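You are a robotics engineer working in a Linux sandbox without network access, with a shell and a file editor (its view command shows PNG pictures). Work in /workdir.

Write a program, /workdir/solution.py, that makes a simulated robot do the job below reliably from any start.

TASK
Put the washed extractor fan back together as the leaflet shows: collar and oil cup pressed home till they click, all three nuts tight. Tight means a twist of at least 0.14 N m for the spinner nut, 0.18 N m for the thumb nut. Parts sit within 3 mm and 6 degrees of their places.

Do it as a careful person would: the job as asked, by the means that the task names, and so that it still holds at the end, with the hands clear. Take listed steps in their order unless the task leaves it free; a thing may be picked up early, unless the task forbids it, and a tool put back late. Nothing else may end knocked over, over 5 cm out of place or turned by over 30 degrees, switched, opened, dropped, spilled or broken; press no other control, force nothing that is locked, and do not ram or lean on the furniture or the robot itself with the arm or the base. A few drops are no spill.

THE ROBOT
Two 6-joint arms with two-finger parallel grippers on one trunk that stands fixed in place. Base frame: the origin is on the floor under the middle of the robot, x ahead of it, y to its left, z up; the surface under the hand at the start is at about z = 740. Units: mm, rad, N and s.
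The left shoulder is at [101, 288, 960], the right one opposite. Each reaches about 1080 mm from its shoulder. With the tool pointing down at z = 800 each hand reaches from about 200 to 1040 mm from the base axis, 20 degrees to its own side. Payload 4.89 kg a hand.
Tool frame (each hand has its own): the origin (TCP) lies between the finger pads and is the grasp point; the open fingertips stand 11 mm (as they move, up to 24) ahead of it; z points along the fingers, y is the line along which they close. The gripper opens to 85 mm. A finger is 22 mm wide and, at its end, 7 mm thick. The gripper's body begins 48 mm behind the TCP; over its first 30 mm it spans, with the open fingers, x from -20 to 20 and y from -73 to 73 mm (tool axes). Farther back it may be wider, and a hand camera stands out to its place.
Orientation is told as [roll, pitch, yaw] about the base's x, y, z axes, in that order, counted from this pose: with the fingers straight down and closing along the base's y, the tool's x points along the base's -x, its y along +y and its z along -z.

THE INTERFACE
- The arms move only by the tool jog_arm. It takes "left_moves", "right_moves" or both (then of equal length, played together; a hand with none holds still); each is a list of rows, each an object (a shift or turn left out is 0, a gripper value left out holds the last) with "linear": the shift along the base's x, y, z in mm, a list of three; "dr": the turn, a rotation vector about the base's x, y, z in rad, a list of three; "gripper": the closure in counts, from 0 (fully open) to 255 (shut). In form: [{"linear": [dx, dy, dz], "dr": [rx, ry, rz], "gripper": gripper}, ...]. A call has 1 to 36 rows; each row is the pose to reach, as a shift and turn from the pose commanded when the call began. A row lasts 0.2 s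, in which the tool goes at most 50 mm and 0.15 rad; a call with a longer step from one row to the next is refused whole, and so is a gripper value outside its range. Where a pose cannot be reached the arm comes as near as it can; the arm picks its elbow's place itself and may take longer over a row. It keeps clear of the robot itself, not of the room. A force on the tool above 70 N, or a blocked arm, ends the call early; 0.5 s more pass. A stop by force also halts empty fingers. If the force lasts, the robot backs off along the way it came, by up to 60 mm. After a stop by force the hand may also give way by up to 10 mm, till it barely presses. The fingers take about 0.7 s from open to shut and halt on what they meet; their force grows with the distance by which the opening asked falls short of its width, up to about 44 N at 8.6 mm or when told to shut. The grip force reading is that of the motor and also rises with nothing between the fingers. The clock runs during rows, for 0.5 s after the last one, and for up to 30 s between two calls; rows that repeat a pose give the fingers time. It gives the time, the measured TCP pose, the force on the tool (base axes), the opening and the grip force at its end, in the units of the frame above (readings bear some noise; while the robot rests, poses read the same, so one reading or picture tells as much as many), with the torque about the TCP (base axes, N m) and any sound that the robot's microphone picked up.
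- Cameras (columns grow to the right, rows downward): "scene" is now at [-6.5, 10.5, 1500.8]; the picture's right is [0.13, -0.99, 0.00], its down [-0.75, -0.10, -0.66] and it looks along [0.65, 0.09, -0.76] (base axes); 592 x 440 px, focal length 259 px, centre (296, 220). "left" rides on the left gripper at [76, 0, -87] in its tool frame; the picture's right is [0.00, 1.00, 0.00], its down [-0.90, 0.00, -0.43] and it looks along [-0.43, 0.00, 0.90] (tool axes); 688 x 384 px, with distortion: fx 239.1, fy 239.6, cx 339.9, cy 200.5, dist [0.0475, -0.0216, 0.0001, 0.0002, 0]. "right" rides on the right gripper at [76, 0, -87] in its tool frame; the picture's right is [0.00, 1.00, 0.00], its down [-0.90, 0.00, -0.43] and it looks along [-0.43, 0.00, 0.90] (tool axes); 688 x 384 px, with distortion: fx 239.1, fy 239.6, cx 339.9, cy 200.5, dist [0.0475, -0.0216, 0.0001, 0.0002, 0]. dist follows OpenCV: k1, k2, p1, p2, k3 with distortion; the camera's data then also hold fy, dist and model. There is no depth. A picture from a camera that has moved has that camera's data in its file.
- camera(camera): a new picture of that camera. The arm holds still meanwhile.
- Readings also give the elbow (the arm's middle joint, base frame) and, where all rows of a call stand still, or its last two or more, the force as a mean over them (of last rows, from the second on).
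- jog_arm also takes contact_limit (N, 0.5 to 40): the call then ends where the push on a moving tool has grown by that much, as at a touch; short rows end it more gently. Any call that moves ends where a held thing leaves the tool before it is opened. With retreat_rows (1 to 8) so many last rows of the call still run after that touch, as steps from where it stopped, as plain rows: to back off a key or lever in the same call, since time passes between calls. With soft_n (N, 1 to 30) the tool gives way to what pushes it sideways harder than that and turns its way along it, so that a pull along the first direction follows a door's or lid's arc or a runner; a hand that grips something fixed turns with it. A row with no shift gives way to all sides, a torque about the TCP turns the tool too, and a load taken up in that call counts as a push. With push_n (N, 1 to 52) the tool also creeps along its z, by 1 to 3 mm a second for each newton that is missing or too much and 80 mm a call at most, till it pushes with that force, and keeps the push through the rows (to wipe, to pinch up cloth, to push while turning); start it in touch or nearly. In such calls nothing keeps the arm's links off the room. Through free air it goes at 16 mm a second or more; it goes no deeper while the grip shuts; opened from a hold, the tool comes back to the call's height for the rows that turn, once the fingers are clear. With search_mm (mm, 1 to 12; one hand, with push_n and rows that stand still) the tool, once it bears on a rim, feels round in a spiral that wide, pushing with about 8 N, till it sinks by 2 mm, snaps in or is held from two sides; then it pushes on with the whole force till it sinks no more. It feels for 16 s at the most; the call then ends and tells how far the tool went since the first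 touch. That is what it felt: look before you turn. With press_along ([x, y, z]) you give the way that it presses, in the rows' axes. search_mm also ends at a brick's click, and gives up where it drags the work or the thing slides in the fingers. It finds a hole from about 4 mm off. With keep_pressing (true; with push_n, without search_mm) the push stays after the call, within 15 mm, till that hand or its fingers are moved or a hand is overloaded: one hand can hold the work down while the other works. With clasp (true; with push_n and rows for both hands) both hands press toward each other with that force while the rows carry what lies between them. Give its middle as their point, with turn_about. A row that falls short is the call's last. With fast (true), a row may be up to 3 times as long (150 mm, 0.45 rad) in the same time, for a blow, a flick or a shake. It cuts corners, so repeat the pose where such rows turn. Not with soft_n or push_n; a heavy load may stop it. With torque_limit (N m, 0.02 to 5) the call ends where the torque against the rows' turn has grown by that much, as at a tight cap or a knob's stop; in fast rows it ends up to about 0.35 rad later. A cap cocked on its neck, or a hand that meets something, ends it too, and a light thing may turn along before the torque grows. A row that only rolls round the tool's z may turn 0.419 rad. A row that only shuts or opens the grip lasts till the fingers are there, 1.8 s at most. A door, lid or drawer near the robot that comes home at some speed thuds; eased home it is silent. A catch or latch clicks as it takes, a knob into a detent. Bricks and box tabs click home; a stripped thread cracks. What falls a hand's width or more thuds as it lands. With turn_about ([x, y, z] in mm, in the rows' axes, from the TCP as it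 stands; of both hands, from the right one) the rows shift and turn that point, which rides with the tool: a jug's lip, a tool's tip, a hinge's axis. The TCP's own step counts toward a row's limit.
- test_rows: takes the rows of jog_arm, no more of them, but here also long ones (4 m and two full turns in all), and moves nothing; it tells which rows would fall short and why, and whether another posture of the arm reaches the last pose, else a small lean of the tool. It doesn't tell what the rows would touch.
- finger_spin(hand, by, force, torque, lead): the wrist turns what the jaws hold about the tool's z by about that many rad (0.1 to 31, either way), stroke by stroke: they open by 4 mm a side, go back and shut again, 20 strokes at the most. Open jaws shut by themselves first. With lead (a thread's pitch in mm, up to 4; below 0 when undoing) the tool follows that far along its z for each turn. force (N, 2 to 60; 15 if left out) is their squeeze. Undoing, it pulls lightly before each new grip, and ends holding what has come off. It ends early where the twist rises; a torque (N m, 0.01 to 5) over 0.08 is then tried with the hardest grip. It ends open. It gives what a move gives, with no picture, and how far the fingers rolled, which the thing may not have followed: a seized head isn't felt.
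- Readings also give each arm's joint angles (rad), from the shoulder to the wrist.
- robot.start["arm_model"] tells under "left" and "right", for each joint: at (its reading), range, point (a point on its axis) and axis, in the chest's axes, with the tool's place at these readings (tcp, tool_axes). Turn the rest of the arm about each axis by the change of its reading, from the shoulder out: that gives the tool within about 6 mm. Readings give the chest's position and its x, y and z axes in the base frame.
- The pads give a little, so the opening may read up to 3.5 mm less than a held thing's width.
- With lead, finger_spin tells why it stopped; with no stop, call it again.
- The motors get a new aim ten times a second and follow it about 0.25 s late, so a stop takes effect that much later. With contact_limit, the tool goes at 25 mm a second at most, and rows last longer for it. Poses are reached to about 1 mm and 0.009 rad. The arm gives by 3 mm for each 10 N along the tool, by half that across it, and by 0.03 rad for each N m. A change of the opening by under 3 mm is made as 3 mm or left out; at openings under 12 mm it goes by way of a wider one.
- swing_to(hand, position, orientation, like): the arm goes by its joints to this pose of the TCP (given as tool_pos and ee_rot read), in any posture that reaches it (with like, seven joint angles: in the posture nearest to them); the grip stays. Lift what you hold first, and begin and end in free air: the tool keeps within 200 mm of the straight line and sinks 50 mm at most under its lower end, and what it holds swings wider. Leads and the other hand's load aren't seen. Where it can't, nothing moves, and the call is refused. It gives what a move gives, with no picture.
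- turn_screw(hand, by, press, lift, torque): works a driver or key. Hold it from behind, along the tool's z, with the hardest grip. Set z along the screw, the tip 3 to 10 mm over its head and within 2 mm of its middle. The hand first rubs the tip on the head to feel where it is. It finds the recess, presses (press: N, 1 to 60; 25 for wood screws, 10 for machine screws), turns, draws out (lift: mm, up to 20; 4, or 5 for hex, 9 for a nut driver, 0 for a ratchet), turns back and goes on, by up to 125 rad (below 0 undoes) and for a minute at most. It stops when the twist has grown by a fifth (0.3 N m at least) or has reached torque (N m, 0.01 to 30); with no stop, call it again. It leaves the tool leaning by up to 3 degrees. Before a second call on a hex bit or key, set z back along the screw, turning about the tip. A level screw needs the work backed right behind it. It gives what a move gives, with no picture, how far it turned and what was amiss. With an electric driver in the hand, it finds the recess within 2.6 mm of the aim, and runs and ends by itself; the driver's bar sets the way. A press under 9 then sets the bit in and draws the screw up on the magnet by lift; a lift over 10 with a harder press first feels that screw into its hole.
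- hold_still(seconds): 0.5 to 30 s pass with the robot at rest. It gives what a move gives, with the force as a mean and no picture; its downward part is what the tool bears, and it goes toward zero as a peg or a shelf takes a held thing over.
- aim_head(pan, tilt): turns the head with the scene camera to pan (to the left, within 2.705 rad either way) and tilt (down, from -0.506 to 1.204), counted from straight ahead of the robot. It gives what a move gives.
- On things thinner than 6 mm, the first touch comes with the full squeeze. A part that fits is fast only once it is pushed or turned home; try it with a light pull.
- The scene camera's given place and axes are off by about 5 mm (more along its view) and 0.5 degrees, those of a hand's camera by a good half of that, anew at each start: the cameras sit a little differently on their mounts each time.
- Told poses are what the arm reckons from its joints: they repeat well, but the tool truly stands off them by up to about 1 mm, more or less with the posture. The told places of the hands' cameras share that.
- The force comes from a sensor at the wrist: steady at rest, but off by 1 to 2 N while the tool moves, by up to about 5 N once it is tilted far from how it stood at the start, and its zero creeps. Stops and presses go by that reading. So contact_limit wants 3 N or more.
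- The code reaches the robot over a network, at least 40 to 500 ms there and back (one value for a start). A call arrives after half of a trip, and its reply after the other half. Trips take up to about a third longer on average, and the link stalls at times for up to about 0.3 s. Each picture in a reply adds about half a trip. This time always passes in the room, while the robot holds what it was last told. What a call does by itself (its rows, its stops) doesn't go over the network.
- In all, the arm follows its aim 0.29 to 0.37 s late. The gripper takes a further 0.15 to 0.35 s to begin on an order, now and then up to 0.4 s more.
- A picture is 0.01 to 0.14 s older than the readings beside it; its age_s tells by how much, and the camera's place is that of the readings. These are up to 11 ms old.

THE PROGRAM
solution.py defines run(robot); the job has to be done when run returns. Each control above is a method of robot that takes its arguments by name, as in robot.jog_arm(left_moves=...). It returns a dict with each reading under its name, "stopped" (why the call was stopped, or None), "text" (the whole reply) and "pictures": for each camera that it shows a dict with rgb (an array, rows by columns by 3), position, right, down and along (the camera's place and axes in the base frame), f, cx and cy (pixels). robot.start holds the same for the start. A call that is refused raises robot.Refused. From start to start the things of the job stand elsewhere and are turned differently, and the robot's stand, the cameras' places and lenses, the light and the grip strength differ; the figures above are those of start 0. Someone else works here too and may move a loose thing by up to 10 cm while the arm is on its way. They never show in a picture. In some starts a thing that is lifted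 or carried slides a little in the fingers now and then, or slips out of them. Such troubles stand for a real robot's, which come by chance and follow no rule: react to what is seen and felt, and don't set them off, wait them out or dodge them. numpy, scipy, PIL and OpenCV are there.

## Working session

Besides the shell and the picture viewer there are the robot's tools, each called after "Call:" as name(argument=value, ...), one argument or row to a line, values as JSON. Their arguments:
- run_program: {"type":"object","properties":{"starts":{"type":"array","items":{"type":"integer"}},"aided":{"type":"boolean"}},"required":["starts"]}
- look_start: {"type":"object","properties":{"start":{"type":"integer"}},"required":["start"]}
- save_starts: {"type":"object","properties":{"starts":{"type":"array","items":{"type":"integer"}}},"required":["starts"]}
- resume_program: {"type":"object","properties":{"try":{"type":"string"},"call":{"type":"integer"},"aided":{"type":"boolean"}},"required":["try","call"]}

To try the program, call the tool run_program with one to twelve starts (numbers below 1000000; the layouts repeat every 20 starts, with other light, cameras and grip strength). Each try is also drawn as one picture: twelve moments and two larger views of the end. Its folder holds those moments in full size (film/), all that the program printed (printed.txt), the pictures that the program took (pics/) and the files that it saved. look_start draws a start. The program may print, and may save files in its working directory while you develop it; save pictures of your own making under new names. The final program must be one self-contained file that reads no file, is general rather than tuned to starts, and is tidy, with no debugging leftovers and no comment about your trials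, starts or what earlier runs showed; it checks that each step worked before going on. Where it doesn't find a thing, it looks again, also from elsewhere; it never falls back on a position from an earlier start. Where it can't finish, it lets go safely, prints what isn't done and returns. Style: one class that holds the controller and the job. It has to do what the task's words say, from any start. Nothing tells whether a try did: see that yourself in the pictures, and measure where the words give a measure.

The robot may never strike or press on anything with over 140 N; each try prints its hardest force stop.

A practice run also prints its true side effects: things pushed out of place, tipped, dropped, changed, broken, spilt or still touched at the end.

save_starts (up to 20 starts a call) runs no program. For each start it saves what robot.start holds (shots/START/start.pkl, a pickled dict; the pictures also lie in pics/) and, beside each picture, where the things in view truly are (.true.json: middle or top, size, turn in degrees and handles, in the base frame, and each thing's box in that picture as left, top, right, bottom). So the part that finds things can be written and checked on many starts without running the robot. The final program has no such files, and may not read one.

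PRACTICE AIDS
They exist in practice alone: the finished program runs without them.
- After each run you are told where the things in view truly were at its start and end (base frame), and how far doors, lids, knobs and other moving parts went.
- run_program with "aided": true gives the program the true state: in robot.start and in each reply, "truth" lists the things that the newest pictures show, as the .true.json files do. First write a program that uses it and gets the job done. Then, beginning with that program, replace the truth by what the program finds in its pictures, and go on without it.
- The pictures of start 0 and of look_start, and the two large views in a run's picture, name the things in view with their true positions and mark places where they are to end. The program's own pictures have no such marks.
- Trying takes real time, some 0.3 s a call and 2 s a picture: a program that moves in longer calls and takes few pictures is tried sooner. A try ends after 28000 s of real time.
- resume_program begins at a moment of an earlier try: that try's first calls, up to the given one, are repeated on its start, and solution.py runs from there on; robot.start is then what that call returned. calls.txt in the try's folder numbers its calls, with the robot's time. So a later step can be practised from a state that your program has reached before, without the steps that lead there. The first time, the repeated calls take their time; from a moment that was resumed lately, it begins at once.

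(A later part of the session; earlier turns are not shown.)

Call:
run_program(
  starts=[100,101,102,103,104,105,106,107,108,109],
)

```text
start 100: the program ran to its end; ended at 1018 s after 257 calls; force stops 0; side effects: none; picture: runs/039_start100/film.png
truly, at the start (base frame, mm): fan frame middle [647.0, 122.0, 785.0], turned -97.0 degrees; fan propeller middle [674.0, -232.0, 756.0], turned -38.0 degrees; fan guard middle [757.0, 420.0, 774.0], turned 107.0 degrees; shaft collar middle [673.0, -85.0, 746.0], turned 141.0 degrees; spinner nut middle [546.0, -89.0, 753.0], turned 32.0 degrees; oil cup middle [434.0, 109.0, 755.0], turned 35.0 degrees; thumb nut middle [480.0, 244.0, 750.0], turned 180.0 degrees; thumb nut middle [409.0, 314.0, 750.0], turned 56.0 degrees; brass nut middle [507.0, 610.0, 749.0], turned -90.0 degrees; brass nut middle [587.0, 610.0, 749.0], turned -90.0 degrees; cross bar middle [547.0, 680.0, 748.0], turned 0.0 degrees; leaflet middle [893.0, 54.0, 873.0], turned -89.0 degrees
truly, at the end (base frame, mm): fan frame middle [647.0, 122.0, 785.0], turned -97.0 degrees; fan propeller middle [649.0, 124.0, 802.0], turned -38.0 degrees; fan guard middle [647.0, 121.0, 834.0], turned 83.0 degrees; shaft collar middle [647.0, 122.0, 780.0], turned 139.0 degrees; spinner nut middle [647.0, 122.0, 831.0], turned 35.0 degrees; oil cup middle [550.0, 46.0, 815.0], turned 45.0 degrees; thumb nut middle [568.0, 222.0, 815.0], turned 146.0 degrees; thumb nut middle [725.0, 22.0, 815.0], turned 4.0 degrees; fish cake dish middle [512.0, -560.0, 758.0], turned 30.0 degrees; omelette dish middle [512.0, -475.0, 758.0], turned 110.0 degrees; brass nut middle [507.0, 610.0, 749.0], turned -90.0 degrees; bean dish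 middle [597.0, -560.0, 758.0], turned -90.0 degrees; roe dish middle [597.0, -475.0, 758.0], turned -130.0 degrees; chestnut dish middle [512.0, -390.0, 758.0], turned -50.0 degrees; brass nut middle [587.0, 610.0, 749.0], turned -90.0 degrees; lotus root dish middle [597.0, -390.0, 758.0], turned -170.0 degrees

start 101: the program ran to its end; ended at 1060 s after 251 calls; force stops 0; side effects: none; picture: runs/039_start101/film.png
truly, at the start (base frame, mm): fan frame middle [643.0, -15.0, 785.0], turned 6.0 degrees; fan propeller middle [656.0, -327.0, 756.0], turned -46.0 degrees; fan guard middle [782.0, 283.0, 774.0], turned -115.0 degrees; shaft collar middle [450.0, -23.0, 746.0], turned -99.0 degrees; spinner nut middle [488.0, -94.0, 753.0], turned -165.0 degrees; oil cup middle [488.0, -196.0, 755.0], turned 113.0 degrees; thumb nut middle [440.0, 83.0, 750.0], turned 13.0 degrees; thumb nut middle [407.0, 166.0, 750.0], turned -52.0 degrees; brass nut middle [507.0, 510.0, 749.0], turned -90.0 degrees; brass nut middle [587.0, 510.0, 749.0], turned -90.0 degrees; leaflet middle [885.0, -125.0, 873.0], turned -88.0 degrees; chestnut dish middle [512.0, -490.0, 758.0], turned -50.0 degrees; cross bar middle [547.0, 580.0, 748.0], turned 0.0 degrees; lotus root dish middle [597.0, -490.0, 758.0], turned -170.0 degrees; prawn dish middle [682.0, -490.0, 758.0], turned 70.0 degrees
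truly, at the end (base frame, mm): fan frame middle [643.0, -14.0, 785.0], turned 6.0 degrees; fan propeller middle [645.0, -13.0, 802.0], turned -45.0 degrees; fan guard middle [642.0, -15.0, 834.0], turned -174.0 degrees; shaft collar middle [643.0, -14.0, 780.0], turned -99.0 degrees; spinner nut middle [643.0, -14.0, 831.0], turned -163.0 degrees; oil cup middle [738.0, -92.0, 815.0], turned 113.0 degrees; thumb nut middle [562.0, -113.0, 815.0], turned -19.0 degrees; thumb nut middle [723.0, 84.0, 815.0], turned -85.0 degrees; chestnut dish middle [512.0, -490.0, 758.0], turned -50.0 degrees; omelette dish middle [512.0, -575.0, 758.0], turned 110.0 degrees; brass nut middle [507.0, 510.0, 749.0], turned -90.0 degrees; cross bar middle [547.0, 580.0, 748.0], turned 0.0 degrees; lotus root dish middle [597.0, -490.0, 758.0], turned -170.0 degrees; brass nut middle [587.0, 510.0, 749.0], turned -90.0 degrees; roe dish middle [597.0, -575.0, 758.0], turned -130.0 degrees; fish cake dish middle [512.0, -660.0, 758.0], turned 30.0 degrees

start 102: the program ran to its end; ended at 985 s after 263 calls; force stops 0; side effects: none; picture: runs/039_start102/film.png
truly, at the start (base frame, mm): fan frame middle [596.0, 95.0, 785.0], turned -85.0 degrees; fan propeller middle [663.0, -196.0, 756.0], turned -33.0 degrees; fan guard middle [719.0, 361.0, 774.0], turned -83.0 degrees; shaft collar middle [758.0, -29.0, 746.0], turned -107.0 degrees; spinner nut middle [426.0, 89.0, 753.0], turned -75.0 degrees; oil cup middle [404.0, -274.0, 755.0], turned -36.0 degrees; thumb nut middle [464.0, 290.0, 750.0], turned 90.0 degrees; thumb nut middle [362.0, 75.0, 750.0], turned 41.0 degrees; brass nut middle [507.0, 560.0, 749.0], turned -90.0 degrees; brass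 nut middle [587.0, 560.0, 749.0], turned -90.0 degrees; cross bar middle [547.0, 630.0, 748.0], turned 0.0 degrees; leaflet middle [891.0, -10.0, 873.0], turned -90.0 degrees
truly, at the end (base frame, mm): fan frame middle [595.0, 96.0, 785.0], turned -85.0 degrees; fan propeller middle [597.0, 97.0, 802.0], turned -33.0 degrees; fan guard middle [595.0, 96.0, 834.0], turned -84.0 degrees; spinner nut middle [595.0, 96.0, 831.0], turned -75.0 degrees; oil cup middle [517.0, 1.0, 815.0], turned -38.0 degrees; thumb nut middle [497.0, 177.0, 815.0], turned 58.0 degrees; thumb nut middle [693.0, 14.0, 815.0], turned 10.0 degrees; omelette dish middle [512.0, -525.0, 758.0], turned 110.0 degrees; brass nut middle [507.0, 560.0, 749.0], turned -90.0 degrees; chestnut dish middle [512.0, -440.0, 758.0], turned -50.0 degrees; fish cake dish middle [512.0, -610.0, 758.0], turned 30.0 degrees; roe dish middle [597.0, -525.0, 758.0], turned -130.0 degrees; brass nut middle [587.0, 560.0, 749.0], turned -90.0 degrees; lotus root dish middle [597.0, -440.0, 758.0], turned -170.0 degrees; bean dish middle [597.0, -610.0, 758.0], turned -90.0 degrees; cross bar middle [547.0, 630.0, 748.0], turned 0.0 degrees

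start 103: the program ran to its end; ended at 962 s after 250 calls; force stops 0; side effects: none; picture: runs/039_start103/film.png
truly, at the start (base frame, mm): fan frame middle [635.0, 55.0, 785.0], turned -80.0 degrees; fan propeller middle [603.0, -262.0, 756.0], turned -29.0 degrees; fan guard middle [751.0, 410.0, 774.0], turned 74.0 degrees; shaft collar middle [428.0, 39.0, 746.0], turned -123.0 degrees; spinner nut middle [430.0, -257.0, 753.0], turned -85.0 degrees; oil cup middle [422.0, 107.0, 755.0], turned -148.0 degrees; thumb nut middle [326.0, 113.0, 750.0], turned 16.0 degrees; thumb nut middle [390.0, 281.0, 750.0], turned 69.0 degrees; brass nut middle [587.0, 560.0, 749.0], turned -90.0 degrees; brass nut middle [507.0, 560.0, 749.0], turned -90.0 degrees; cross bar middle [547.0, 630.0, 748.0], turned 0.0 degrees; leaflet middle [891.0, -13.0, 873.0], turned -87.0 degrees
truly, at the end (base frame, mm): fan frame middle [634.0, 55.0, 785.0], turned -79.0 degrees; fan propeller middle [636.0, 57.0, 802.0], turned -29.0 degrees; fan guard middle [634.0, 56.0, 834.0], turned 100.0 degrees; spinner nut middle [634.0, 55.0, 831.0], turned -85.0 degrees; oil cup middle [565.0, -46.0, 815.0], turned -149.0 degrees; thumb nut middle [529.0, 127.0, 815.0], turned -16.0 degrees; thumb nut middle [739.0, -17.0, 815.0], turned 36.0 degrees; omelette dish middle [512.0, -525.0, 758.0], turned 110.0 degrees; brass nut middle [507.0, 560.0, 749.0], turned -90.0 degrees; chestnut dish middle [512.0, -440.0, 758.0], turned -50.0 degrees; fish cake dish middle [512.0, -610.0, 758.0], turned 30.0 degrees; roe dish middle [597.0, -525.0, 758.0], turned -130.0 degrees; brass nut middle [587.0, 560.0, 749.0], turned -90.0 degrees; lotus root dish middle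 [597.0, -440.0, 758.0], turned -170.0 degrees; bean dish middle [597.0, -610.0, 758.0], turned -90.0 degrees; cross bar middle [547.0, 630.0, 748.0], turned 0.0 degrees

start 104: the program ran to its end; ended at 1082 s after 251 calls; force stops 0; side effects: none; picture: runs/039_start104/film.png
truly, at the start (base frame, mm): fan frame middle [730.0, 57.0, 785.0], turned -83.0 degrees; fan propeller middle [779.0, -290.0, 756.0], turned -93.0 degrees; fan guard middle [699.0, 351.0, 774.0], turned 167.0 degrees; shaft collar middle [613.0, -116.0, 746.0], turned -80.0 degrees; spinner nut middle [580.0, -311.0, 753.0], turned 163.0 degrees; oil cup middle [785.0, -101.0, 755.0], turned 151.0 degrees; thumb nut middle [498.0, 348.0, 750.0], turned 154.0 degrees; thumb nut middle [506.0, 139.0, 750.0], turned -125.0 degrees; brass nut middle [607.0, 560.0, 749.0], turned -90.0 degrees; brass nut middle [687.0, 560.0, 749.0], turned -90.0 degrees; cross bar middle [647.0, 630.0, 748.0], turned 0.0 degrees; chestnut dish middle [612.0, -440.0, 758.0], turned -50.0 degrees; lotus root dish middle [697.0, -440.0, 758.0], turned -170.0 degrees; leaflet middle [991.0, -10.0, 873.0], turned -90.0 degrees; prawn dish middle [782.0, -440.0, 758.0], turned 70.0 degrees
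truly, at the end (base frame, mm): fan frame middle [730.0, 57.0, 785.0], turned -84.0 degrees; fan propeller middle [732.0, 56.0, 802.0], turned -93.0 degrees; fan guard middle [730.0, 57.0, 834.0], turned 96.0 degrees; spinner nut middle [730.0, 57.0, 831.0], turned 164.0 degrees; oil cup middle [653.0, -39.0, 815.0], turned -149.0 degrees; thumb nut middle [630.0, 136.0, 815.0], turned 123.0 degrees; thumb nut middle [830.0, -22.0, 815.0], turned -159.0 degrees; omelette dish middle [612.0, -525.0, 758.0], turned 110.0 degrees; brass nut middle [607.0, 560.0, 749.0], turned -90.0 degrees; chestnut dish middle [612.0, -440.0, 758.0], turned -50.0 degrees; fish cake dish middle [612.0, -610.0, 758.0], turned 30.0 degrees; cross bar middle [647.0, 630.0, 748.0], turned 0.0 degrees; roe dish middle [697.0, -525.0, 758.0], turned -130.0 degrees; brass nut middle [687.0, 560.0, 749.0], turned -90.0 degrees; lotus root dish middle [697.0, -440.0, 758.0], turned -170.0 degrees; radish round middle [522.0, 746.0, 757.0], turned -90.0 degrees

start 105: the program ran to its end; ended at 1011 s after 247 calls; force stops 0; side effects: none; picture: runs/039_start105/film.png
truly, at the start (base frame, mm): fan frame middle [775.0, 76.0, 785.0], turned 1.0 degrees; fan propeller middle [774.0, -189.0, 756.0], turned 112.0 degrees; fan guard middle [742.0, 368.0, 774.0], turned 80.0 degrees; shaft collar middle [616.0, 187.0, 746.0], turned -54.0 degrees; spinner nut middle [635.0, -261.0, 753.0], turned 31.0 degrees; oil cup middle [641.0, -84.0, 755.0], turned -108.0 degrees; thumb nut middle [626.0, 60.0, 750.0], turned -77.0 degrees; thumb nut middle [509.0, 238.0, 750.0], turned 48.0 degrees; brass nut middle [657.0, 560.0, 749.0], turned -90.0 degrees; brass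 nut middle [737.0, 560.0, 749.0], turned -90.0 degrees; cross bar middle [697.0, 630.0, 748.0], turned 0.0 degrees; chestnut dish middle [662.0, -440.0, 758.0], turned -50.0 degrees
truly, at the end (base frame, mm): fan frame middle [775.0, 76.0, 785.0], turned 1.0 degrees; fan propeller middle [772.0, 76.0, 802.0], turned 111.0 degrees; fan guard middle [775.0, 77.0, 834.0], turned 1.0 degrees; shaft collar middle [775.0, 76.0, 780.0], turned -51.0 degrees; spinner nut middle [775.0, 76.0, 831.0], turned 32.0 degrees; oil cup middle [863.0, -9.0, 815.0], turned -124.0 degrees; thumb nut middle [686.0, -15.0, 815.0], turned -109.0 degrees; thumb nut middle [863.0, 168.0, 815.0], turned 14.0 degrees; omelette dish middle [662.0, -525.0, 758.0], turned 110.0 degrees; brass nut middle [657.0, 560.0, 749.0], turned -90.0 degrees; chestnut dish middle [662.0, -440.0, 758.0], turned -50.0 degrees; fish cake dish middle [662.0, -610.0, 758.0], turned 30.0 degrees; radish round middle [572.0, 746.0, 757.0], turned -90.0 degrees; cross bar middle [697.0, 630.0, 748.0], turned 0.0 degrees; roe dish middle [747.0, -525.0, 758.0], turned -130.0 degrees; brass nut middle [737.0, 560.0, 749.0], turned -90.0 degrees

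start 106: the program ran to its end; ended at 973 s after 243 calls; force stops 0; side effects: none; picture: runs/039_start106/film.png
truly, at the start (base frame, mm): fan frame middle [726.0, -33.0, 785.0], turned -91.0 degrees; fan propeller middle [745.0, -282.0, 756.0], turned -91.0 degrees; fan guard middle [516.0, 233.0, 774.0], turned 89.0 degrees; shaft collar middle [547.0, -322.0, 746.0], turned 40.0 degrees; spinner nut middle [626.0, -236.0, 753.0], turned 167.0 degrees; oil cup middle [448.0, -301.0, 755.0], turned 112.0 degrees; thumb nut middle [466.0, 41.0, 750.0], turned -72.0 degrees; thumb nut middle [525.0, -34.0, 750.0], turned 110.0 degrees; brass nut middle [607.0, 460.0, 749.0], turned -90.0 degrees; brass nut middle [687.0, 460.0, 749.0], turned -90.0 degrees; cross bar middle [647.0, 530.0, 748.0], turned 0.0 degrees; chestnut dish middle [612.0, -540.0, 758.0], turned -50.0 degrees; lotus root dish middle [697.0, -540.0, 758.0], turned -170.0 degrees
truly, at the end (base frame, mm): fan frame middle [726.0, -33.0, 785.0], turned -91.0 degrees; fan propeller middle [728.0, -33.0, 802.0], turned -91.0 degrees; fan guard middle [726.0, -33.0, 834.0], turned 89.0 degrees; spinner nut middle [726.0, -33.0, 831.0], turned 167.0 degrees; oil cup middle [638.0, -119.0, 815.0], turned 106.0 degrees; thumb nut middle [815.0, -124.0, 815.0], turned -105.0 degrees; thumb nut middle [636.0, 58.0, 815.0], turned 75.0 degrees; chestnut dish middle [612.0, -540.0, 758.0], turned -50.0 degrees; radish round middle [522.0, 646.0, 757.0], turned -90.0 degrees; brass nut middle [607.0, 460.0, 749.0], turned -90.0 degrees; omelette dish middle [612.0, -625.0, 758.0], turned 110.0 degrees; cross bar middle [647.0, 530.0, 748.0], turned 0.0 degrees; lotus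 root dish middle [697.0, -540.0, 758.0], turned -170.0 degrees; small cutting board middle [522.0, 720.0, 743.0], turned -90.0 degrees; brass nut middle [687.0, 460.0, 749.0], turned -90.0 degrees; fish cake dish middle [612.0, -710.0, 758.0], turned 30.0 degrees

start 107: the program ran to its end; ended at 989 s after 241 calls; force stops 0; side effects: none; picture: runs/039_start107/film.png
truly, at the start (base frame, mm): fan frame middle [604.0, 42.0, 785.0], turned -89.0 degrees; fan propeller middle [654.0, -240.0, 756.0], turned 171.0 degrees; fan guard middle [517.0, 310.0, 774.0], turned -110.0 degrees; shaft collar middle [391.0, -190.0, 746.0], turned 15.0 degrees; spinner nut middle [535.0, -167.0, 753.0], turned 88.0 degrees; oil cup middle [418.0, -23.0, 755.0], turned 87.0 degrees; thumb nut middle [442.0, -104.0, 750.0], turned 30.0 degrees; thumb nut middle [564.0, -109.0, 750.0], turned -163.0 degrees; lotus root dish middle [597.0, -440.0, 758.0], turned -170.0 degrees; chestnut dish middle [512.0, -440.0, 758.0], turned -50.0 degrees; prawn dish middle [682.0, -440.0, 758.0], turned 70.0 degrees; roe dish middle [597.0, -525.0, 758.0], turned -130.0 degrees; omelette dish middle [512.0, -525.0, 758.0], turned 110.0 degrees; pea dish middle [682.0, -525.0, 758.0], turned -10.0 degrees; leaflet middle [881.0, -7.0, 873.0], turned -93.0 degrees; brass nut middle [507.0, 560.0, 749.0], turned -90.0 degrees
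truly, at the end (base frame, mm): fan frame middle [603.0, 41.0, 785.0], turned -89.0 degrees; fan propeller middle [602.0, 39.0, 802.0], turned 170.0 degrees; fan guard middle [604.0, 41.0, 834.0], turned -89.0 degrees; spinner nut middle [603.0, 41.0, 831.0], turned 88.0 degrees; oil cup middle [518.0, -48.0, 815.0], turned 87.0 degrees; thumb nut middle [695.0, -47.0, 815.0], turned -2.0 degrees; thumb nut middle [511.0, 129.0, 815.0], turned 81.0 degrees; omelette dish middle [512.0, -525.0, 758.0], turned 110.0 degrees; brass nut middle [507.0, 560.0, 749.0], turned -90.0 degrees; chestnut dish middle [512.0, -440.0, 758.0], turned -50.0 degrees; fish cake dish middle [512.0, -610.0, 758.0], turned 30.0 degrees; roe dish middle [597.0, -525.0, 758.0], turned -130.0 degrees; brass nut middle [587.0, 560.0, 749.0], turned -90.0 degrees; lotus root dish middle [597.0, -440.0, 758.0], turned -170.0 degrees; bean dish middle [597.0, -610.0, 758.0], turned -90.0 degrees; cross bar middle [547.0, 630.0, 748.0], turned 0.0 degrees

start 108: the program ran to its end; ended at 1107 s after 265 calls; force stops 0; side effects: none; picture: runs/039_start108/film.png
truly, at the start (base frame, mm): fan frame middle [530.0, -108.0, 785.0], turned 170.0 degrees; fan propeller middle [682.0, -348.0, 756.0], turned -94.0 degrees; fan guard middle [725.0, 223.0, 774.0], turned -80.0 degrees; shaft collar middle [352.0, -220.0, 746.0], turned 24.0 degrees; spinner nut middle [495.0, -335.0, 753.0], turned 80.0 degrees; oil cup middle [699.0, -227.0, 755.0], turned 139.0 degrees; thumb nut middle [725.0, -1.0, 750.0], turned -32.0 degrees; thumb nut middle [664.0, 67.0, 750.0], turned -10.0 degrees; prawn dish middle [682.0, -590.0, 758.0], turned 70.0 degrees; lotus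 root dish middle [597.0, -590.0, 758.0], turned -170.0 degrees; brass nut middle [587.0, 410.0, 749.0], turned -90.0 degrees; chestnut dish middle [512.0, -590.0, 758.0], turned -50.0 degrees; brass nut middle [507.0, 410.0, 749.0], turned -90.0 degrees; pea dish middle [682.0, -675.0, 758.0], turned -10.0 degrees; leaflet middle [891.0, -160.0, 873.0], turned -90.0 degrees; roe dish middle [597.0, -675.0, 758.0], turned -130.0 degrees
truly, at the end (base frame, mm): fan frame middle [529.0, -108.0, 785.0], turned 170.0 degrees; fan propeller middle [532.0, -108.0, 802.0], turned -96.0 degrees; fan guard middle [529.0, -107.0, 834.0], turned -10.0 degrees; spinner nut middle [529.0, -108.0, 831.0], turned 78.0 degrees; oil cup middle [460.0, -6.0, 815.0], turned 136.0 degrees; thumb nut middle [634.0, -35.0, 815.0], turned -62.0 degrees; thumb nut middle [425.0, -180.0, 815.0], turned -43.0 degrees; chestnut dish middle [512.0, -590.0, 758.0], turned -50.0 degrees; radish round middle [422.0, 596.0, 757.0], turned -90.0 degrees; cross bar middle [547.0, 480.0, 748.0], turned 0.0 degrees; brass nut middle [507.0, 410.0, 749.0], turned -90.0 degrees; lotus root dish middle [597.0, -590.0, 758.0], turned -170.0 degrees; omelette dish middle [512.0, -675.0, 758.0], turned 110.0 degrees; brass nut middle [587.0, 410.0, 749.0], turned -90.0 degrees; press tub middle [547.0, 670.0, 799.0], turned -90.0 degrees; small cutting board middle [422.0, 670.0, 743.0], turned -90.0 degrees

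start 109: the program ran to its end; ended at 1026 s after 250 calls; force stops 0; side effects: none; picture: runs/039_start109/film.png
truly, at the start (base frame, mm): fan frame middle [723.0, 23.0, 785.0], turned -91.0 degrees; fan propeller middle [779.0, -203.0, 756.0], turned -62.0 degrees; fan guard middle [784.0, 288.0, 774.0], turned -10.0 degrees; shaft collar middle [529.0, 79.0, 746.0], turned 11.0 degrees; spinner nut middle [575.0, -135.0, 753.0], turned 112.0 degrees; oil cup middle [583.0, -229.0, 755.0], turned 34.0 degrees; thumb nut middle [575.0, 6.0, 750.0], turned 176.0 degrees; thumb nut middle [578.0, 182.0, 750.0], turned -64.0 degrees; chestnut dish middle [612.0, -490.0, 758.0], turned -50.0 degrees; lotus root dish middle [697.0, -490.0, 758.0], turned -170.0 degrees; brass nut middle [607.0, 510.0, 749.0], turned -90.0 degrees; brass nut middle [687.0, 510.0, 749.0], turned -90.0 degrees; prawn dish middle [782.0, -490.0, 758.0], turned 70.0 degrees; omelette dish middle [612.0, -575.0, 758.0], turned 110.0 degrees; cross bar middle [647.0, 580.0, 748.0], turned 0.0 degrees; roe dish middle [697.0, -575.0, 758.0], turned -130.0 degrees
truly, at the end (base frame, mm): fan frame middle [723.0, 23.0, 785.0], turned -91.0 degrees; fan propeller middle [725.0, 24.0, 802.0], turned -62.0 degrees; fan guard middle [723.0, 24.0, 834.0], turned -91.0 degrees; spinner nut middle [723.0, 23.0, 831.0], turned 112.0 degrees; oil cup middle [634.0, -62.0, 815.0], turned 34.0 degrees; thumb nut middle [634.0, 115.0, 815.0], turned 142.0 degrees; thumb nut middle [811.0, -68.0, 815.0], turned -103.0 degrees; chestnut dish middle [612.0, -490.0, 758.0], turned -50.0 degrees; brass nut middle [607.0, 510.0, 749.0], turned -90.0 degrees; omelette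 dish middle [612.0, -575.0, 758.0], turned 110.0 degrees; radish round middle [522.0, 696.0, 757.0], turned -90.0 degrees; cross bar middle [647.0, 580.0, 748.0], turned 0.0 degrees; fish cake dish middle [612.0, -660.0, 758.0], turned 30.0 degrees; brass nut middle [687.0, 510.0, 749.0], turned -90.0 degrees; lotus root dish middle [697.0, -490.0, 758.0], turned -170.0 degrees; roe dish middle [697.0, -575.0, 758.0], turned -130.0 degrees
```

Call:
run_program(
  starts=[110,111,112,113,114,115,116,117,118,119],
)

```text
start 110: the program ran to its end; ended at 1003 s after 251 calls; force stops 0; side effects: none; picture: runs/040_start110/film.png
truly, at the start (base frame, mm): fan frame middle [657.0, -50.0, 785.0], turned -90.0 degrees; fan propeller middle [613.0, -361.0, 756.0], turned -172.0 degrees; fan guard middle [736.0, 289.0, 774.0], turned 68.0 degrees; shaft collar middle [478.0, 46.0, 746.0], turned -130.0 degrees; spinner nut middle [512.0, -86.0, 753.0], turned 169.0 degrees; oil cup middle [527.0, -245.0, 755.0], turned -157.0 degrees; thumb nut middle [723.0, 102.0, 750.0], turned 90.0 degrees; thumb nut middle [419.0, 156.0, 750.0], turned 36.0 degrees; brass nut middle [557.0, 460.0, 749.0], turned -90.0 degrees; brass nut middle [637.0, 460.0, 749.0], turned -90.0 degrees; cross bar middle [597.0, 530.0, 748.0], turned 0.0 degrees; radish round middle [472.0, 646.0, 757.0], turned -90.0 degrees; leaflet middle [941.0, -110.0, 873.0], turned -90.0 degrees
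truly, at the end (base frame, mm): fan frame middle [656.0, -50.0, 785.0], turned -90.0 degrees; fan propeller middle [657.0, -53.0, 802.0], turned -171.0 degrees; fan guard middle [657.0, -49.0, 834.0], turned 90.0 degrees; spinner nut middle [656.0, -50.0, 831.0], turned 167.0 degrees; oil cup middle [569.0, -137.0, 815.0], turned -165.0 degrees; thumb nut middle [566.0, 40.0, 815.0], turned 138.0 degrees; thumb nut middle [746.0, -140.0, 815.0], turned 4.0 degrees; chestnut dish middle [562.0, -540.0, 758.0], turned -50.0 degrees; brass nut middle [557.0, 460.0, 749.0], turned -90.0 degrees; radish round middle [472.0, 646.0, 757.0], turned -90.0 degrees; omelette dish middle [562.0, -625.0, 758.0], turned 110.0 degrees; cross bar middle [597.0, 530.0, 748.0], turned 0.0 degrees; lotus root dish middle [647.0, -540.0, 758.0], turned -170.0 degrees; brass nut middle [637.0, 460.0, 749.0], turned -90.0 degrees; roe dish middle [647.0, -625.0, 758.0], turned -130.0 degrees; fish cake dish middle [562.0, -710.0, 758.0], turned 30.0 degrees

start 111: the program ran to its end; ended at 977 s after 259 calls; force stops 0; side effects: none; picture: runs/040_start111/film.png
truly, at the start (base frame, mm): fan frame middle [583.0, -3.0, 785.0], turned -91.0 degrees; fan propeller middle [700.0, -327.0, 756.0], turned 99.0 degrees; fan guard middle [715.0, 295.0, 774.0], turned -164.0 degrees; shaft collar middle [417.0, -208.0, 746.0], turned -63.0 degrees; spinner nut middle [571.0, -266.0, 753.0], turned -10.0 degrees; oil cup middle [622.0, -192.0, 755.0], turned -21.0 degrees; thumb nut middle [421.0, 48.0, 750.0], turned -102.0 degrees; thumb nut middle [585.0, 137.0, 750.0], turned 92.0 degrees; brass nut middle [587.0, 510.0, 749.0], turned -90.0 degrees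; brass nut middle [507.0, 510.0, 749.0], turned -90.0 degrees; leaflet middle [891.0, -60.0, 873.0], turned -90.0 degrees; cross bar middle [547.0, 580.0, 748.0], turned 0.0 degrees
truly, at the end (base frame, mm): fan frame middle [582.0, -2.0, 785.0], turned -91.0 degrees; fan propeller middle [580.0, -2.0, 802.0], turned 99.0 degrees; fan guard middle [582.0, -2.0, 834.0], turned -92.0 degrees; shaft collar middle [582.0, -2.0, 780.0], turned -62.0 degrees; spinner nut middle [582.0, -2.0, 831.0], turned -11.0 degrees; oil cup middle [493.0, -87.0, 815.0], turned -21.0 degrees; thumb nut middle [670.0, -94.0, 815.0], turned -137.0 degrees; thumb nut middle [494.0, 90.0, 815.0], turned 148.0 degrees; chestnut dish middle [512.0, -490.0, 758.0], turned -50.0 degrees; omelette dish middle [512.0, -575.0, 758.0], turned 110.0 degrees; brass nut middle [507.0, 510.0, 749.0], turned -90.0 degrees; cross bar middle [547.0, 580.0, 748.0], turned 0.0 degrees; lotus root dish middle [597.0, -490.0, 758.0], turned -170.0 degrees; brass nut middle [587.0, 510.0, 749.0], turned -90.0 degrees; roe dish middle [597.0, -575.0, 758.0], turned -130.0 degrees; fish cake dish middle [512.0, -660.0, 758.0], turned 30.0 degrees

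start 112: the program ran to its end; ended at 1024 s after 239 calls; force stops 0; side effects: none; picture: runs/040_start112/film.png
truly, at the start (base frame, mm): fan frame middle [634.0, -3.0, 785.0], turned 6.0 degrees; fan propeller middle [680.0, -273.0, 756.0], turned -126.0 degrees; fan guard middle [658.0, 240.0, 774.0], turned -178.0 degrees; shaft collar middle [378.0, -81.0, 746.0], turned -178.0 degrees; spinner nut middle [429.0, -120.0, 753.0], turned -78.0 degrees; oil cup middle [427.0, -281.0, 755.0], turned -34.0 degrees; thumb nut middle [371.0, 259.0, 750.0], turned -94.0 degrees; thumb nut middle [325.0, 143.0, 750.0], turned 56.0 degrees; brass nut middle [587.0, 460.0, 749.0], turned -90.0 degrees; brass nut middle [507.0, 460.0, 749.0], turned -90.0 degrees; cross bar middle [547.0, 530.0, 748.0], turned 0.0 degrees; leaflet middle [899.0, -150.0, 873.0], turned -90.0 degrees; lotus root dish middle [597.0, -540.0, 758.0], turned -170.0 degrees
truly, at the end (base frame, mm): fan frame middle [633.0, -3.0, 785.0], turned 6.0 degrees; fan propeller middle [635.0, -5.0, 802.0], turned -126.0 degrees; fan guard middle [633.0, -2.0, 834.0], turned -174.0 degrees; shaft collar middle [633.0, -3.0, 780.0], turned -177.0 degrees; spinner nut middle [633.0, -3.0, 831.0], turned -78.0 degrees; oil cup middle [729.0, -80.0, 815.0], turned -34.0 degrees; thumb nut middle [713.0, 96.0, 815.0], turned -125.0 degrees; thumb nut middle [554.0, -102.0, 815.0], turned 24.0 degrees; chestnut dish middle [512.0, -540.0, 758.0], turned -50.0 degrees; brass nut middle [507.0, 460.0, 749.0], turned -90.0 degrees; cross bar middle [547.0, 530.0, 748.0], turned 0.0 degrees; omelette dish middle [512.0, -625.0, 758.0], turned 110.0 degrees; lotus root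 dish middle [597.0, -540.0, 758.0], turned -170.0 degrees; brass nut middle [587.0, 460.0, 749.0], turned -90.0 degrees; radish round middle [422.0, 646.0, 757.0], turned -90.0 degrees; roe dish middle [597.0, -625.0, 758.0], turned -130.0 degrees

start 113: the program ran to its end; ended at 1066 s after 244 calls; force stops 0; side effects: none; picture: runs/040_start113/film.png
truly, at the start (base frame, mm): fan frame middle [595.0, 4.0, 785.0], turned 58.0 degrees; fan propeller middle [790.0, -235.0, 756.0], turned -90.0 degrees; fan guard middle [768.0, 315.0, 774.0], turned 59.0 degrees; shaft collar middle [796.0, -18.0, 746.0], turned -138.0 degrees; spinner nut middle [615.0, -376.0, 753.0], turned -14.0 degrees; oil cup middle [604.0, -255.0, 755.0], turned -25.0 degrees; thumb nut middle [372.0, 198.0, 750.0], turned 2.0 degrees; thumb nut middle [485.0, 215.0, 750.0], turned 168.0 degrees; brass nut middle [687.0, 510.0, 749.0], turned -90.0 degrees; brass nut middle [607.0, 510.0, 749.0], turned -90.0 degrees; cross bar middle [647.0, 580.0, 748.0], turned 0.0 degrees; chestnut dish middle [612.0, -490.0, 758.0], turned -50.0 degrees; lotus root dish middle [697.0, -490.0, 758.0], turned -170.0 degrees; radish round middle [522.0, 696.0, 757.0], turned -90.0 degrees
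truly, at the end (base frame, mm): fan frame middle [594.0, 4.0, 785.0], turned 58.0 degrees; fan propeller middle [597.0, 4.0, 802.0], turned -90.0 degrees; fan guard middle [594.0, 4.0, 834.0], turned 58.0 degrees; spinner nut middle [594.0, 4.0, 831.0], turned -13.0 degrees; oil cup middle [714.0, 32.0, 815.0], turned -24.0 degrees; thumb nut middle [623.0, -120.0, 815.0], turned -45.0 degrees; thumb nut middle [565.0, 128.0, 815.0], turned 133.0 degrees; chestnut dish middle [612.0, -490.0, 758.0], turned -50.0 degrees; brass nut middle [607.0, 510.0, 749.0], turned -90.0 degrees; omelette dish middle [612.0, -575.0, 758.0], turned 110.0 degrees; radish round middle [522.0, 696.0, 757.0], turned -90.0 degrees; cross bar middle [647.0, 580.0, 748.0], turned 0.0 degrees; fish cake dish middle [612.0, -660.0, 758.0], turned 30.0 degrees; brass nut middle [687.0, 510.0, 749.0], turned -90.0 degrees; lotus root dish middle [697.0, -490.0, 758.0], turned -170.0 degrees; roe dish middle [697.0, -575.0, 758.0], turned -130.0 degrees

start 114: the program ran to its end; ended at 970 s after 253 calls; force stops 0; side effects: none; picture: runs/040_start114/film.png
truly, at the start (base frame, mm): fan frame middle [684.0, 87.0, 785.0], turned -93.0 degrees; fan propeller middle [699.0, -207.0, 756.0], turned 124.0 degrees; fan guard middle [764.0, 424.0, 774.0], turned -164.0 degrees; shaft collar middle [863.0, -10.0, 746.0], turned -82.0 degrees; spinner nut middle [484.0, 48.0, 753.0], turned 141.0 degrees; oil cup middle [536.0, 231.0, 755.0], turned 15.0 degrees; thumb nut middle [736.0, 241.0, 750.0], turned -144.0 degrees; thumb nut middle [836.0, 238.0, 750.0], turned -78.0 degrees; brass nut middle [607.0, 610.0, 749.0], turned -90.0 degrees; brass nut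 middle [687.0, 610.0, 749.0], turned -90.0 degrees; cross bar middle [647.0, 680.0, 748.0], turned 0.0 degrees; chestnut dish middle [612.0, -390.0, 758.0], turned -50.0 degrees
truly, at the end (base frame, mm): fan frame middle [682.0, 86.0, 785.0], turned -93.0 degrees; fan propeller middle [679.0, 85.0, 802.0], turned 126.0 degrees; fan guard middle [682.0, 86.0, 834.0], turned -93.0 degrees; shaft collar middle [682.0, 86.0, 780.0], turned -78.0 degrees; spinner nut middle [682.0, 86.0, 831.0], turned 140.0 degrees; oil cup middle [591.0, 3.0, 815.0], turned 15.0 degrees; thumb nut middle [767.0, -8.0, 815.0], turned -103.0 degrees; thumb nut middle [596.0, 180.0, 815.0], turned -109.0 degrees; fish cake dish middle [612.0, -560.0, 758.0], turned 30.0 degrees; omelette dish middle [612.0, -475.0, 758.0], turned 110.0 degrees; brass nut middle [607.0, 610.0, 749.0], turned -90.0 degrees; chestnut dish middle [612.0, -390.0, 758.0], turned -50.0 degrees; bean dish middle [697.0, -560.0, 758.0], turned -90.0 degrees; roe dish middle [697.0, -475.0, 758.0], turned -130.0 degrees; brass nut middle [687.0, 610.0, 749.0], turned -90.0 degrees; cross bar middle [647.0, 680.0, 748.0], turned 0.0 degrees

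start 115: the program ran to its end; ended at 956 s after 248 calls; force stops 0; side effects: none; picture: runs/040_start115/film.png
truly, at the start (base frame, mm): fan frame middle [669.0, -78.0, 785.0], turned -7.0 degrees; fan propeller middle [761.0, -346.0, 756.0], turned -107.0 degrees; fan guard middle [817.0, 188.0, 774.0], turned 12.0 degrees; shaft collar middle [690.0, -490.0, 746.0], turned 62.0 degrees; spinner nut middle [572.0, -346.0, 753.0], turned 105.0 degrees; oil cup middle [496.0, -320.0, 755.0], turned -2.0 degrees; thumb nut middle [394.0, -8.0, 750.0], turned 51.0 degrees; thumb nut middle [599.0, 228.0, 750.0], turned -79.0 degrees; chestnut dish middle [612.0, -590.0, 758.0], turned -50.0 degrees; lotus root dish middle [697.0, -590.0, 758.0], turned -170.0 degrees; prawn dish middle [782.0, -590.0, 758.0], turned 70.0 degrees
truly, at the end (base frame, mm): fan frame middle [667.0, -78.0, 785.0], turned -7.0 degrees; fan propeller middle [670.0, -79.0, 802.0], turned -107.0 degrees; fan guard middle [667.0, -78.0, 834.0], turned -7.0 degrees; spinner nut middle [667.0, -78.0, 831.0], turned 105.0 degrees; oil cup middle [743.0, -175.0, 815.0], turned -2.0 degrees; thumb nut middle [767.0, 1.0, 815.0], turned 19.0 degrees; thumb nut middle [567.0, -156.0, 815.0], turned -109.0 degrees; radish round middle [522.0, 596.0, 757.0], turned -90.0 degrees; chestnut dish middle [612.0, -590.0, 758.0], turned -50.0 degrees; brass nut middle [607.0, 410.0, 749.0], turned -90.0 degrees; small cutting board middle [522.0, 670.0, 743.0], turned -90.0 degrees; cross bar middle [647.0, 480.0, 748.0], turned 0.0 degrees; omelette dish middle [612.0, -675.0, 758.0], turned 110.0 degrees; press tub middle [647.0, 670.0, 799.0], turned -90.0 degrees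; lotus root dish middle [697.0, -590.0, 758.0], turned -170.0 degrees; brass nut middle [687.0, 410.0, 749.0], turned -90.0 degrees

start 116: the program ran to its end; ended at 2013 s after 752 calls; force stops 0; side effects: none; picture: runs/040_start116/film.png
truly, at the start (base frame, mm): fan frame middle [771.0, 57.0, 785.0], turned -85.0 degrees; fan propeller middle [834.0, -201.0, 756.0], turned 2.0 degrees; fan guard middle [838.0, 384.0, 774.0], turned 34.0 degrees; shaft collar middle [590.0, -43.0, 746.0], turned 144.0 degrees; spinner nut middle [708.0, -184.0, 753.0], turned 143.0 degrees; oil cup middle [537.0, -76.0, 755.0], turned -83.0 degrees; thumb nut middle [651.0, 228.0, 750.0], turned 61.0 degrees; thumb nut middle [528.0, 157.0, 750.0], turned -144.0 degrees; chestnut dish middle [662.0, -440.0, 758.0], turned -50.0 degrees
truly, at the end (base frame, mm): fan frame middle [770.0, 57.0, 785.0], turned -85.0 degrees; fan propeller middle [771.0, 59.0, 802.0], turned 2.0 degrees; fan guard middle [771.0, 57.0, 834.0], turned 95.0 degrees; spinner nut middle [770.0, 57.0, 831.0], turned 143.0 degrees; oil cup middle [691.0, -38.0, 815.0], turned -82.0 degrees; thumb nut middle [868.0, -25.0, 815.0], turned -87.0 degrees; thumb nut middle [672.0, 138.0, 815.0], turned -173.0 degrees; omelette dish middle [662.0, -525.0, 758.0], turned 110.0 degrees; brass nut middle [657.0, 560.0, 749.0], turned -90.0 degrees; chestnut dish middle [662.0, -440.0, 758.0], turned -50.0 degrees; fish cake dish middle [662.0, -610.0, 758.0], turned 30.0 degrees; radish round middle [572.0, 746.0, 757.0], turned -90.0 degrees; cross bar middle [697.0, 630.0, 748.0], turned 0.0 degrees; roe dish middle [747.0, -525.0, 758.0], turned -130.0 degrees;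 brass nut middle [737.0, 560.0, 749.0], turned -90.0 degrees; lotus root dish middle [747.0, -440.0, 758.0], turned -170.0 degrees
Mishap: stopped in row 5 (right hand): the held thing left the tool; the commanded pose is now the measured one.
Mishap: the thumb nut could not be picked up.

start 117: the program ran to its end; ended at 956 s after 261 calls; force stops 0; side effects: none; picture: runs/040_start117/film.png
truly, at the start (base frame, mm): fan frame middle [633.0, -44.0, 785.0], turned -80.0 degrees; fan propeller middle [668.0, -390.0, 756.0], turned 37.0 degrees; fan guard middle [763.0, 241.0, 774.0], turned 13.0 degrees; shaft collar middle [511.0, -216.0, 746.0], turned 164.0 degrees; spinner nut middle [517.0, -396.0, 753.0], turned -30.0 degrees; oil cup middle [460.0, -160.0, 755.0], turned 151.0 degrees; thumb nut middle [579.0, 160.0, 750.0], turned -167.0 degrees; thumb nut middle [466.0, 91.0, 750.0], turned 75.0 degrees; brass nut middle [587.0, 460.0, 749.0], turned -90.0 degrees; brass nut middle [507.0, 460.0, 749.0], turned -90.0 degrees; leaflet middle [883.0, -115.0, 873.0], turned -90.0 degrees; cross bar middle [547.0, 530.0, 748.0], turned 0.0 degrees
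truly, at the end (base frame, mm): fan frame middle [632.0, -43.0, 785.0], turned -80.0 degrees; fan propeller middle [631.0, -41.0, 802.0], turned 38.0 degrees; fan guard middle [632.0, -43.0, 834.0], turned 100.0 degrees; spinner nut middle [632.0, -43.0, 831.0], turned -30.0 degrees; oil cup middle [561.0, -144.0, 815.0], turned 151.0 degrees; thumb nut middle [528.0, 30.0, 815.0], turned 164.0 degrees; thumb nut middle [736.0, -117.0, 815.0], turned 41.0 degrees; chestnut dish middle [512.0, -540.0, 758.0], turned -50.0 degrees; brass nut middle [507.0, 460.0, 749.0], turned -90.0 degrees; cross bar middle [547.0, 530.0, 748.0], turned 0.0 degrees; omelette dish middle [512.0, -625.0, 758.0], turned 110.0 degrees; lotus root dish middle [597.0, -540.0, 758.0], turned -170.0 degrees; brass nut middle [587.0, 460.0, 749.0], turned -90.0 degrees; radish round middle [422.0, 646.0, 757.0], turned -90.0 degrees; roe dish middle [597.0, -625.0, 758.0], turned -130.0 degrees; fish cake dish middle [512.0, -710.0, 758.0], turned 30.0 degrees

start 118: the program ran to its end; ended at 974 s after 241 calls; force stops 0; side effects: none; picture: runs/040_start118/film.png
truly, at the start (base frame, mm): fan frame middle [580.0, -134.0, 785.0], turned -107.0 degrees; fan propeller middle [677.0, -396.0, 756.0], turned 178.0 degrees; fan guard middle [644.0, 151.0, 774.0], turned 105.0 degrees; shaft collar middle [537.0, -385.0, 746.0], turned 95.0 degrees; spinner nut middle [454.0, -401.0, 753.0], turned 123.0 degrees; oil cup middle [286.0, -215.0, 755.0], turned -140.0 degrees; thumb nut middle [393.0, 143.0, 750.0], turned 101.0 degrees; thumb nut middle [392.0, 191.0, 750.0], turned -166.0 degrees; lotus root dish middle [597.0, -590.0, 758.0], turned -170.0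 degrees; prawn dish middle [682.0, -590.0, 758.0], turned 70.0 degrees; chestnut dish middle [512.0, -590.0, 758.0], turned -50.0 degrees; brass nut middle [587.0, 410.0, 749.0], turned -90.0 degrees; roe dish middle [597.0, -675.0, 758.0], turned -130.0 degrees; brass nut middle [507.0, 410.0, 749.0], turned -90.0 degrees; pea dish middle [682.0, -675.0, 758.0], turned -10.0 degrees; omelette dish middle [512.0, -675.0, 758.0], turned 110.0 degrees
truly, at the end (base frame, mm): fan frame middle [579.0, -131.0, 785.0], turned -107.0 degrees; fan propeller middle [578.0, -133.0, 802.0], turned 178.0 degrees; fan guard middle [579.0, -130.0, 834.0], turned 73.0 degrees; spinner nut middle [579.0, -131.0, 831.0], turned 108.0 degrees; oil cup middle [470.0, -188.0, 815.0], turned -139.0 degrees; thumb nut middle [520.0, -18.0, 815.0], turned 66.0 degrees; thumb nut middle [638.0, -243.0, 815.0], turned -143.0 degrees; chestnut dish middle [512.0, -590.0, 758.0], turned -50.0 degrees; radish round middle [422.0, 596.0, 757.0], turned -90.0 degrees; cross bar middle [547.0, 480.0, 748.0], turned 0.0 degrees; brass nut middle [507.0, 410.0, 749.0], turned -90.0 degrees; lotus root dish middle [597.0, -590.0, 758.0], turned -170.0 degrees; omelette dish middle [512.0, -675.0, 758.0], turned 110.0 degrees; press tub middle [547.0, 670.0, 799.0], turned -90.0 degrees; brass nut middle [587.0, 410.0, 749.0], turned -90.0 degrees; small cutting board middle [422.0, 670.0, 743.0], turned -90.0 degrees

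start 119: the program ran to its end; ended at 955 s after 265 calls; force stops 0; side effects: none; picture: runs/040_start119/film.png
truly, at the start (base frame, mm): fan frame middle [449.0, -139.0, 785.0], turned 171.0 degrees; fan propeller middle [741.0, -334.0, 756.0], turned -90.0 degrees; fan guard middle [623.0, 184.0, 774.0], turned 173.0 degrees; shaft collar middle [634.0, -266.0, 746.0], turned 111.0 degrees; spinner nut middle [522.0, -410.0, 753.0], turned -155.0 degrees; oil cup middle [746.0, -184.0, 755.0], turned -82.0 degrees; thumb nut middle [471.0, 65.0, 750.0], turned -137.0 degrees; thumb nut middle [729.0, -110.0, 750.0], turned 149.0 degrees; chestnut dish middle [562.0, -590.0, 758.0], turned -50.0 degrees; lotus root dish middle [647.0, -590.0, 758.0], turned -170.0 degrees
truly, at the end (base frame, mm): fan frame middle [448.0, -138.0, 785.0], turned 171.0 degrees; fan propeller middle [451.0, -139.0, 802.0], turned -89.0 degrees; fan guard middle [448.0, -138.0, 834.0], turned 171.0 degrees; shaft collar middle [448.0, -138.0, 780.0], turned 110.0 degrees; spinner nut middle [448.0, -138.0, 831.0], turned -155.0 degrees; oil cup middle [375.0, -39.0, 815.0], turned -82.0 degrees; thumb nut middle [345.0, -214.0, 815.0], turned -168.0 degrees; thumb nut middle [551.0, -63.0, 815.0], turned 119.0 degrees; radish round middle [472.0, 596.0, 757.0], turned -90.0 degrees; chestnut dish middle [562.0, -590.0, 758.0], turned -50.0 degrees; cross bar middle [597.0, 480.0, 748.0], turned 0.0 degrees; brass nut middle [557.0, 410.0, 749.0], turned -90.0 degrees; small cutting board middle [472.0, 670.0, 743.0], turned -90.0 degrees; omelette dish middle [562.0, -675.0, 758.0], turned 110.0 degrees; lotus root dish middle [647.0, -590.0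, 758.0], turned -170.0 degrees; press tub middle [597.0, 670.0, 799.0], turned -90.0 degrees
```

View /workdir/runs/039_start104/film.png

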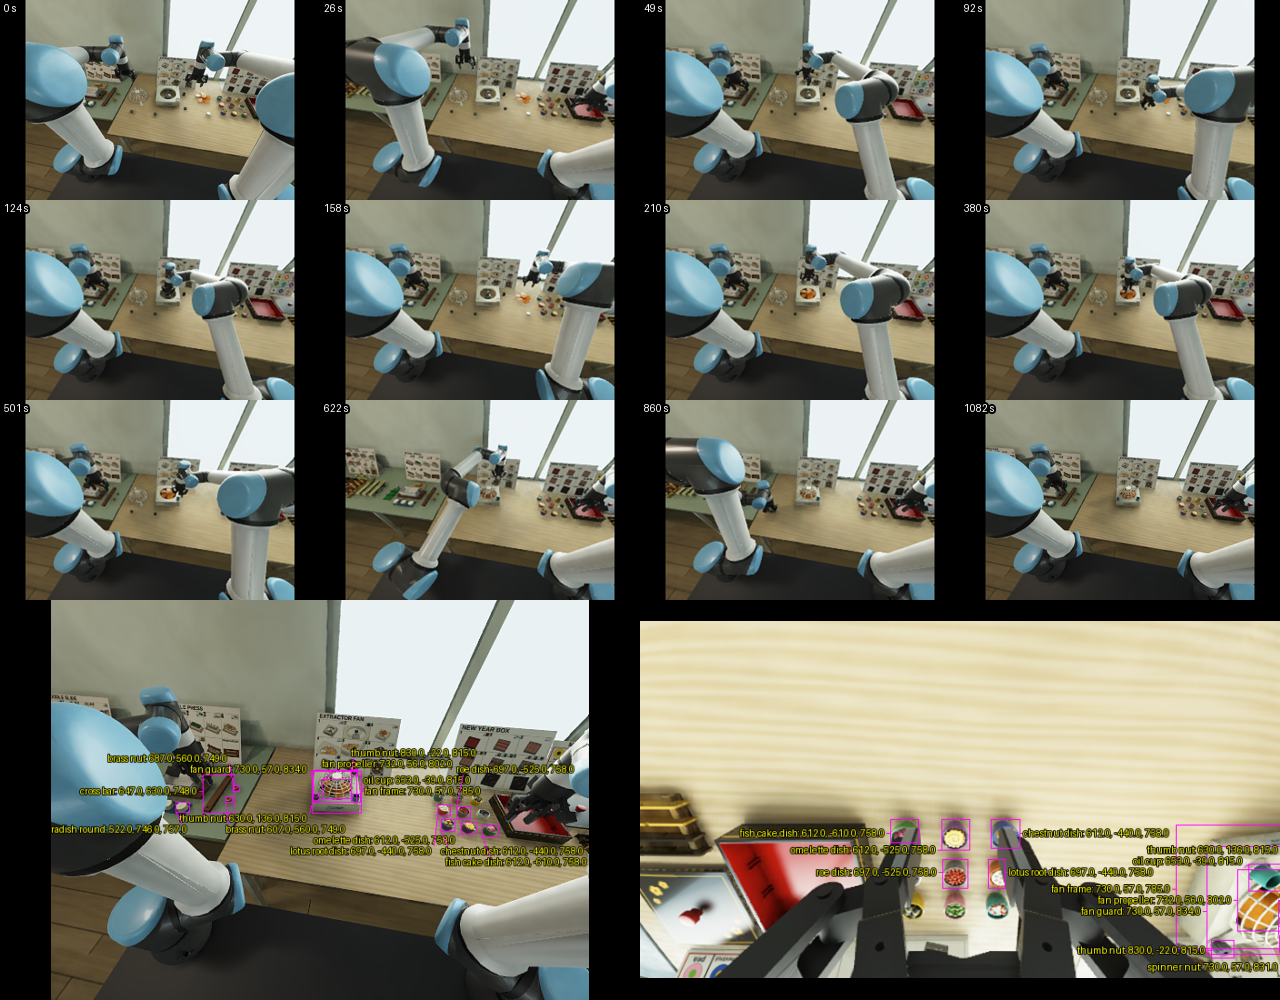

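```bash
cd /workdir && md5sum solution.py && wc -l solution.py && python3 -c "import ast;ast.parse(open('solution.py').read());print('ok')" && grep -nE "open\(|pickle|truth|imwrite|imread" solution.py; ls runs | tail -5; for d in runs/039* runs/040*; do echo "$d: $(tr '\n' '|' < $d/printed.txt | cut -c1-300)"; done
```

```text
076d64e81e1c5d77217176de661cbe70  solution.py
1095 solution.py
ok
040_start115
040_start116
040_start117
040_start118
040_start119
runs/039_start100: 
runs/039_start101: 
runs/039_start102: 
runs/039_start103: 
runs/039_start104: 
runs/039_start105: 
runs/039_start106: 
runs/039_start107: 
runs/039_start108: 
runs/039_start109: 
runs/040_start110: 
runs/040_start111: 
runs/040_start112: 
runs/040_start113: 
runs/040_start114: 
runs/040_start115: 
runs/040_start116: Mishap: stopped in row 5 (right hand): the held thing left the tool; the commanded pose is now the measured one.|Mishap: the thumb nut could not be picked up.|
runs/040_start117: 
runs/040_start118: 
runs/040_start119: 
```

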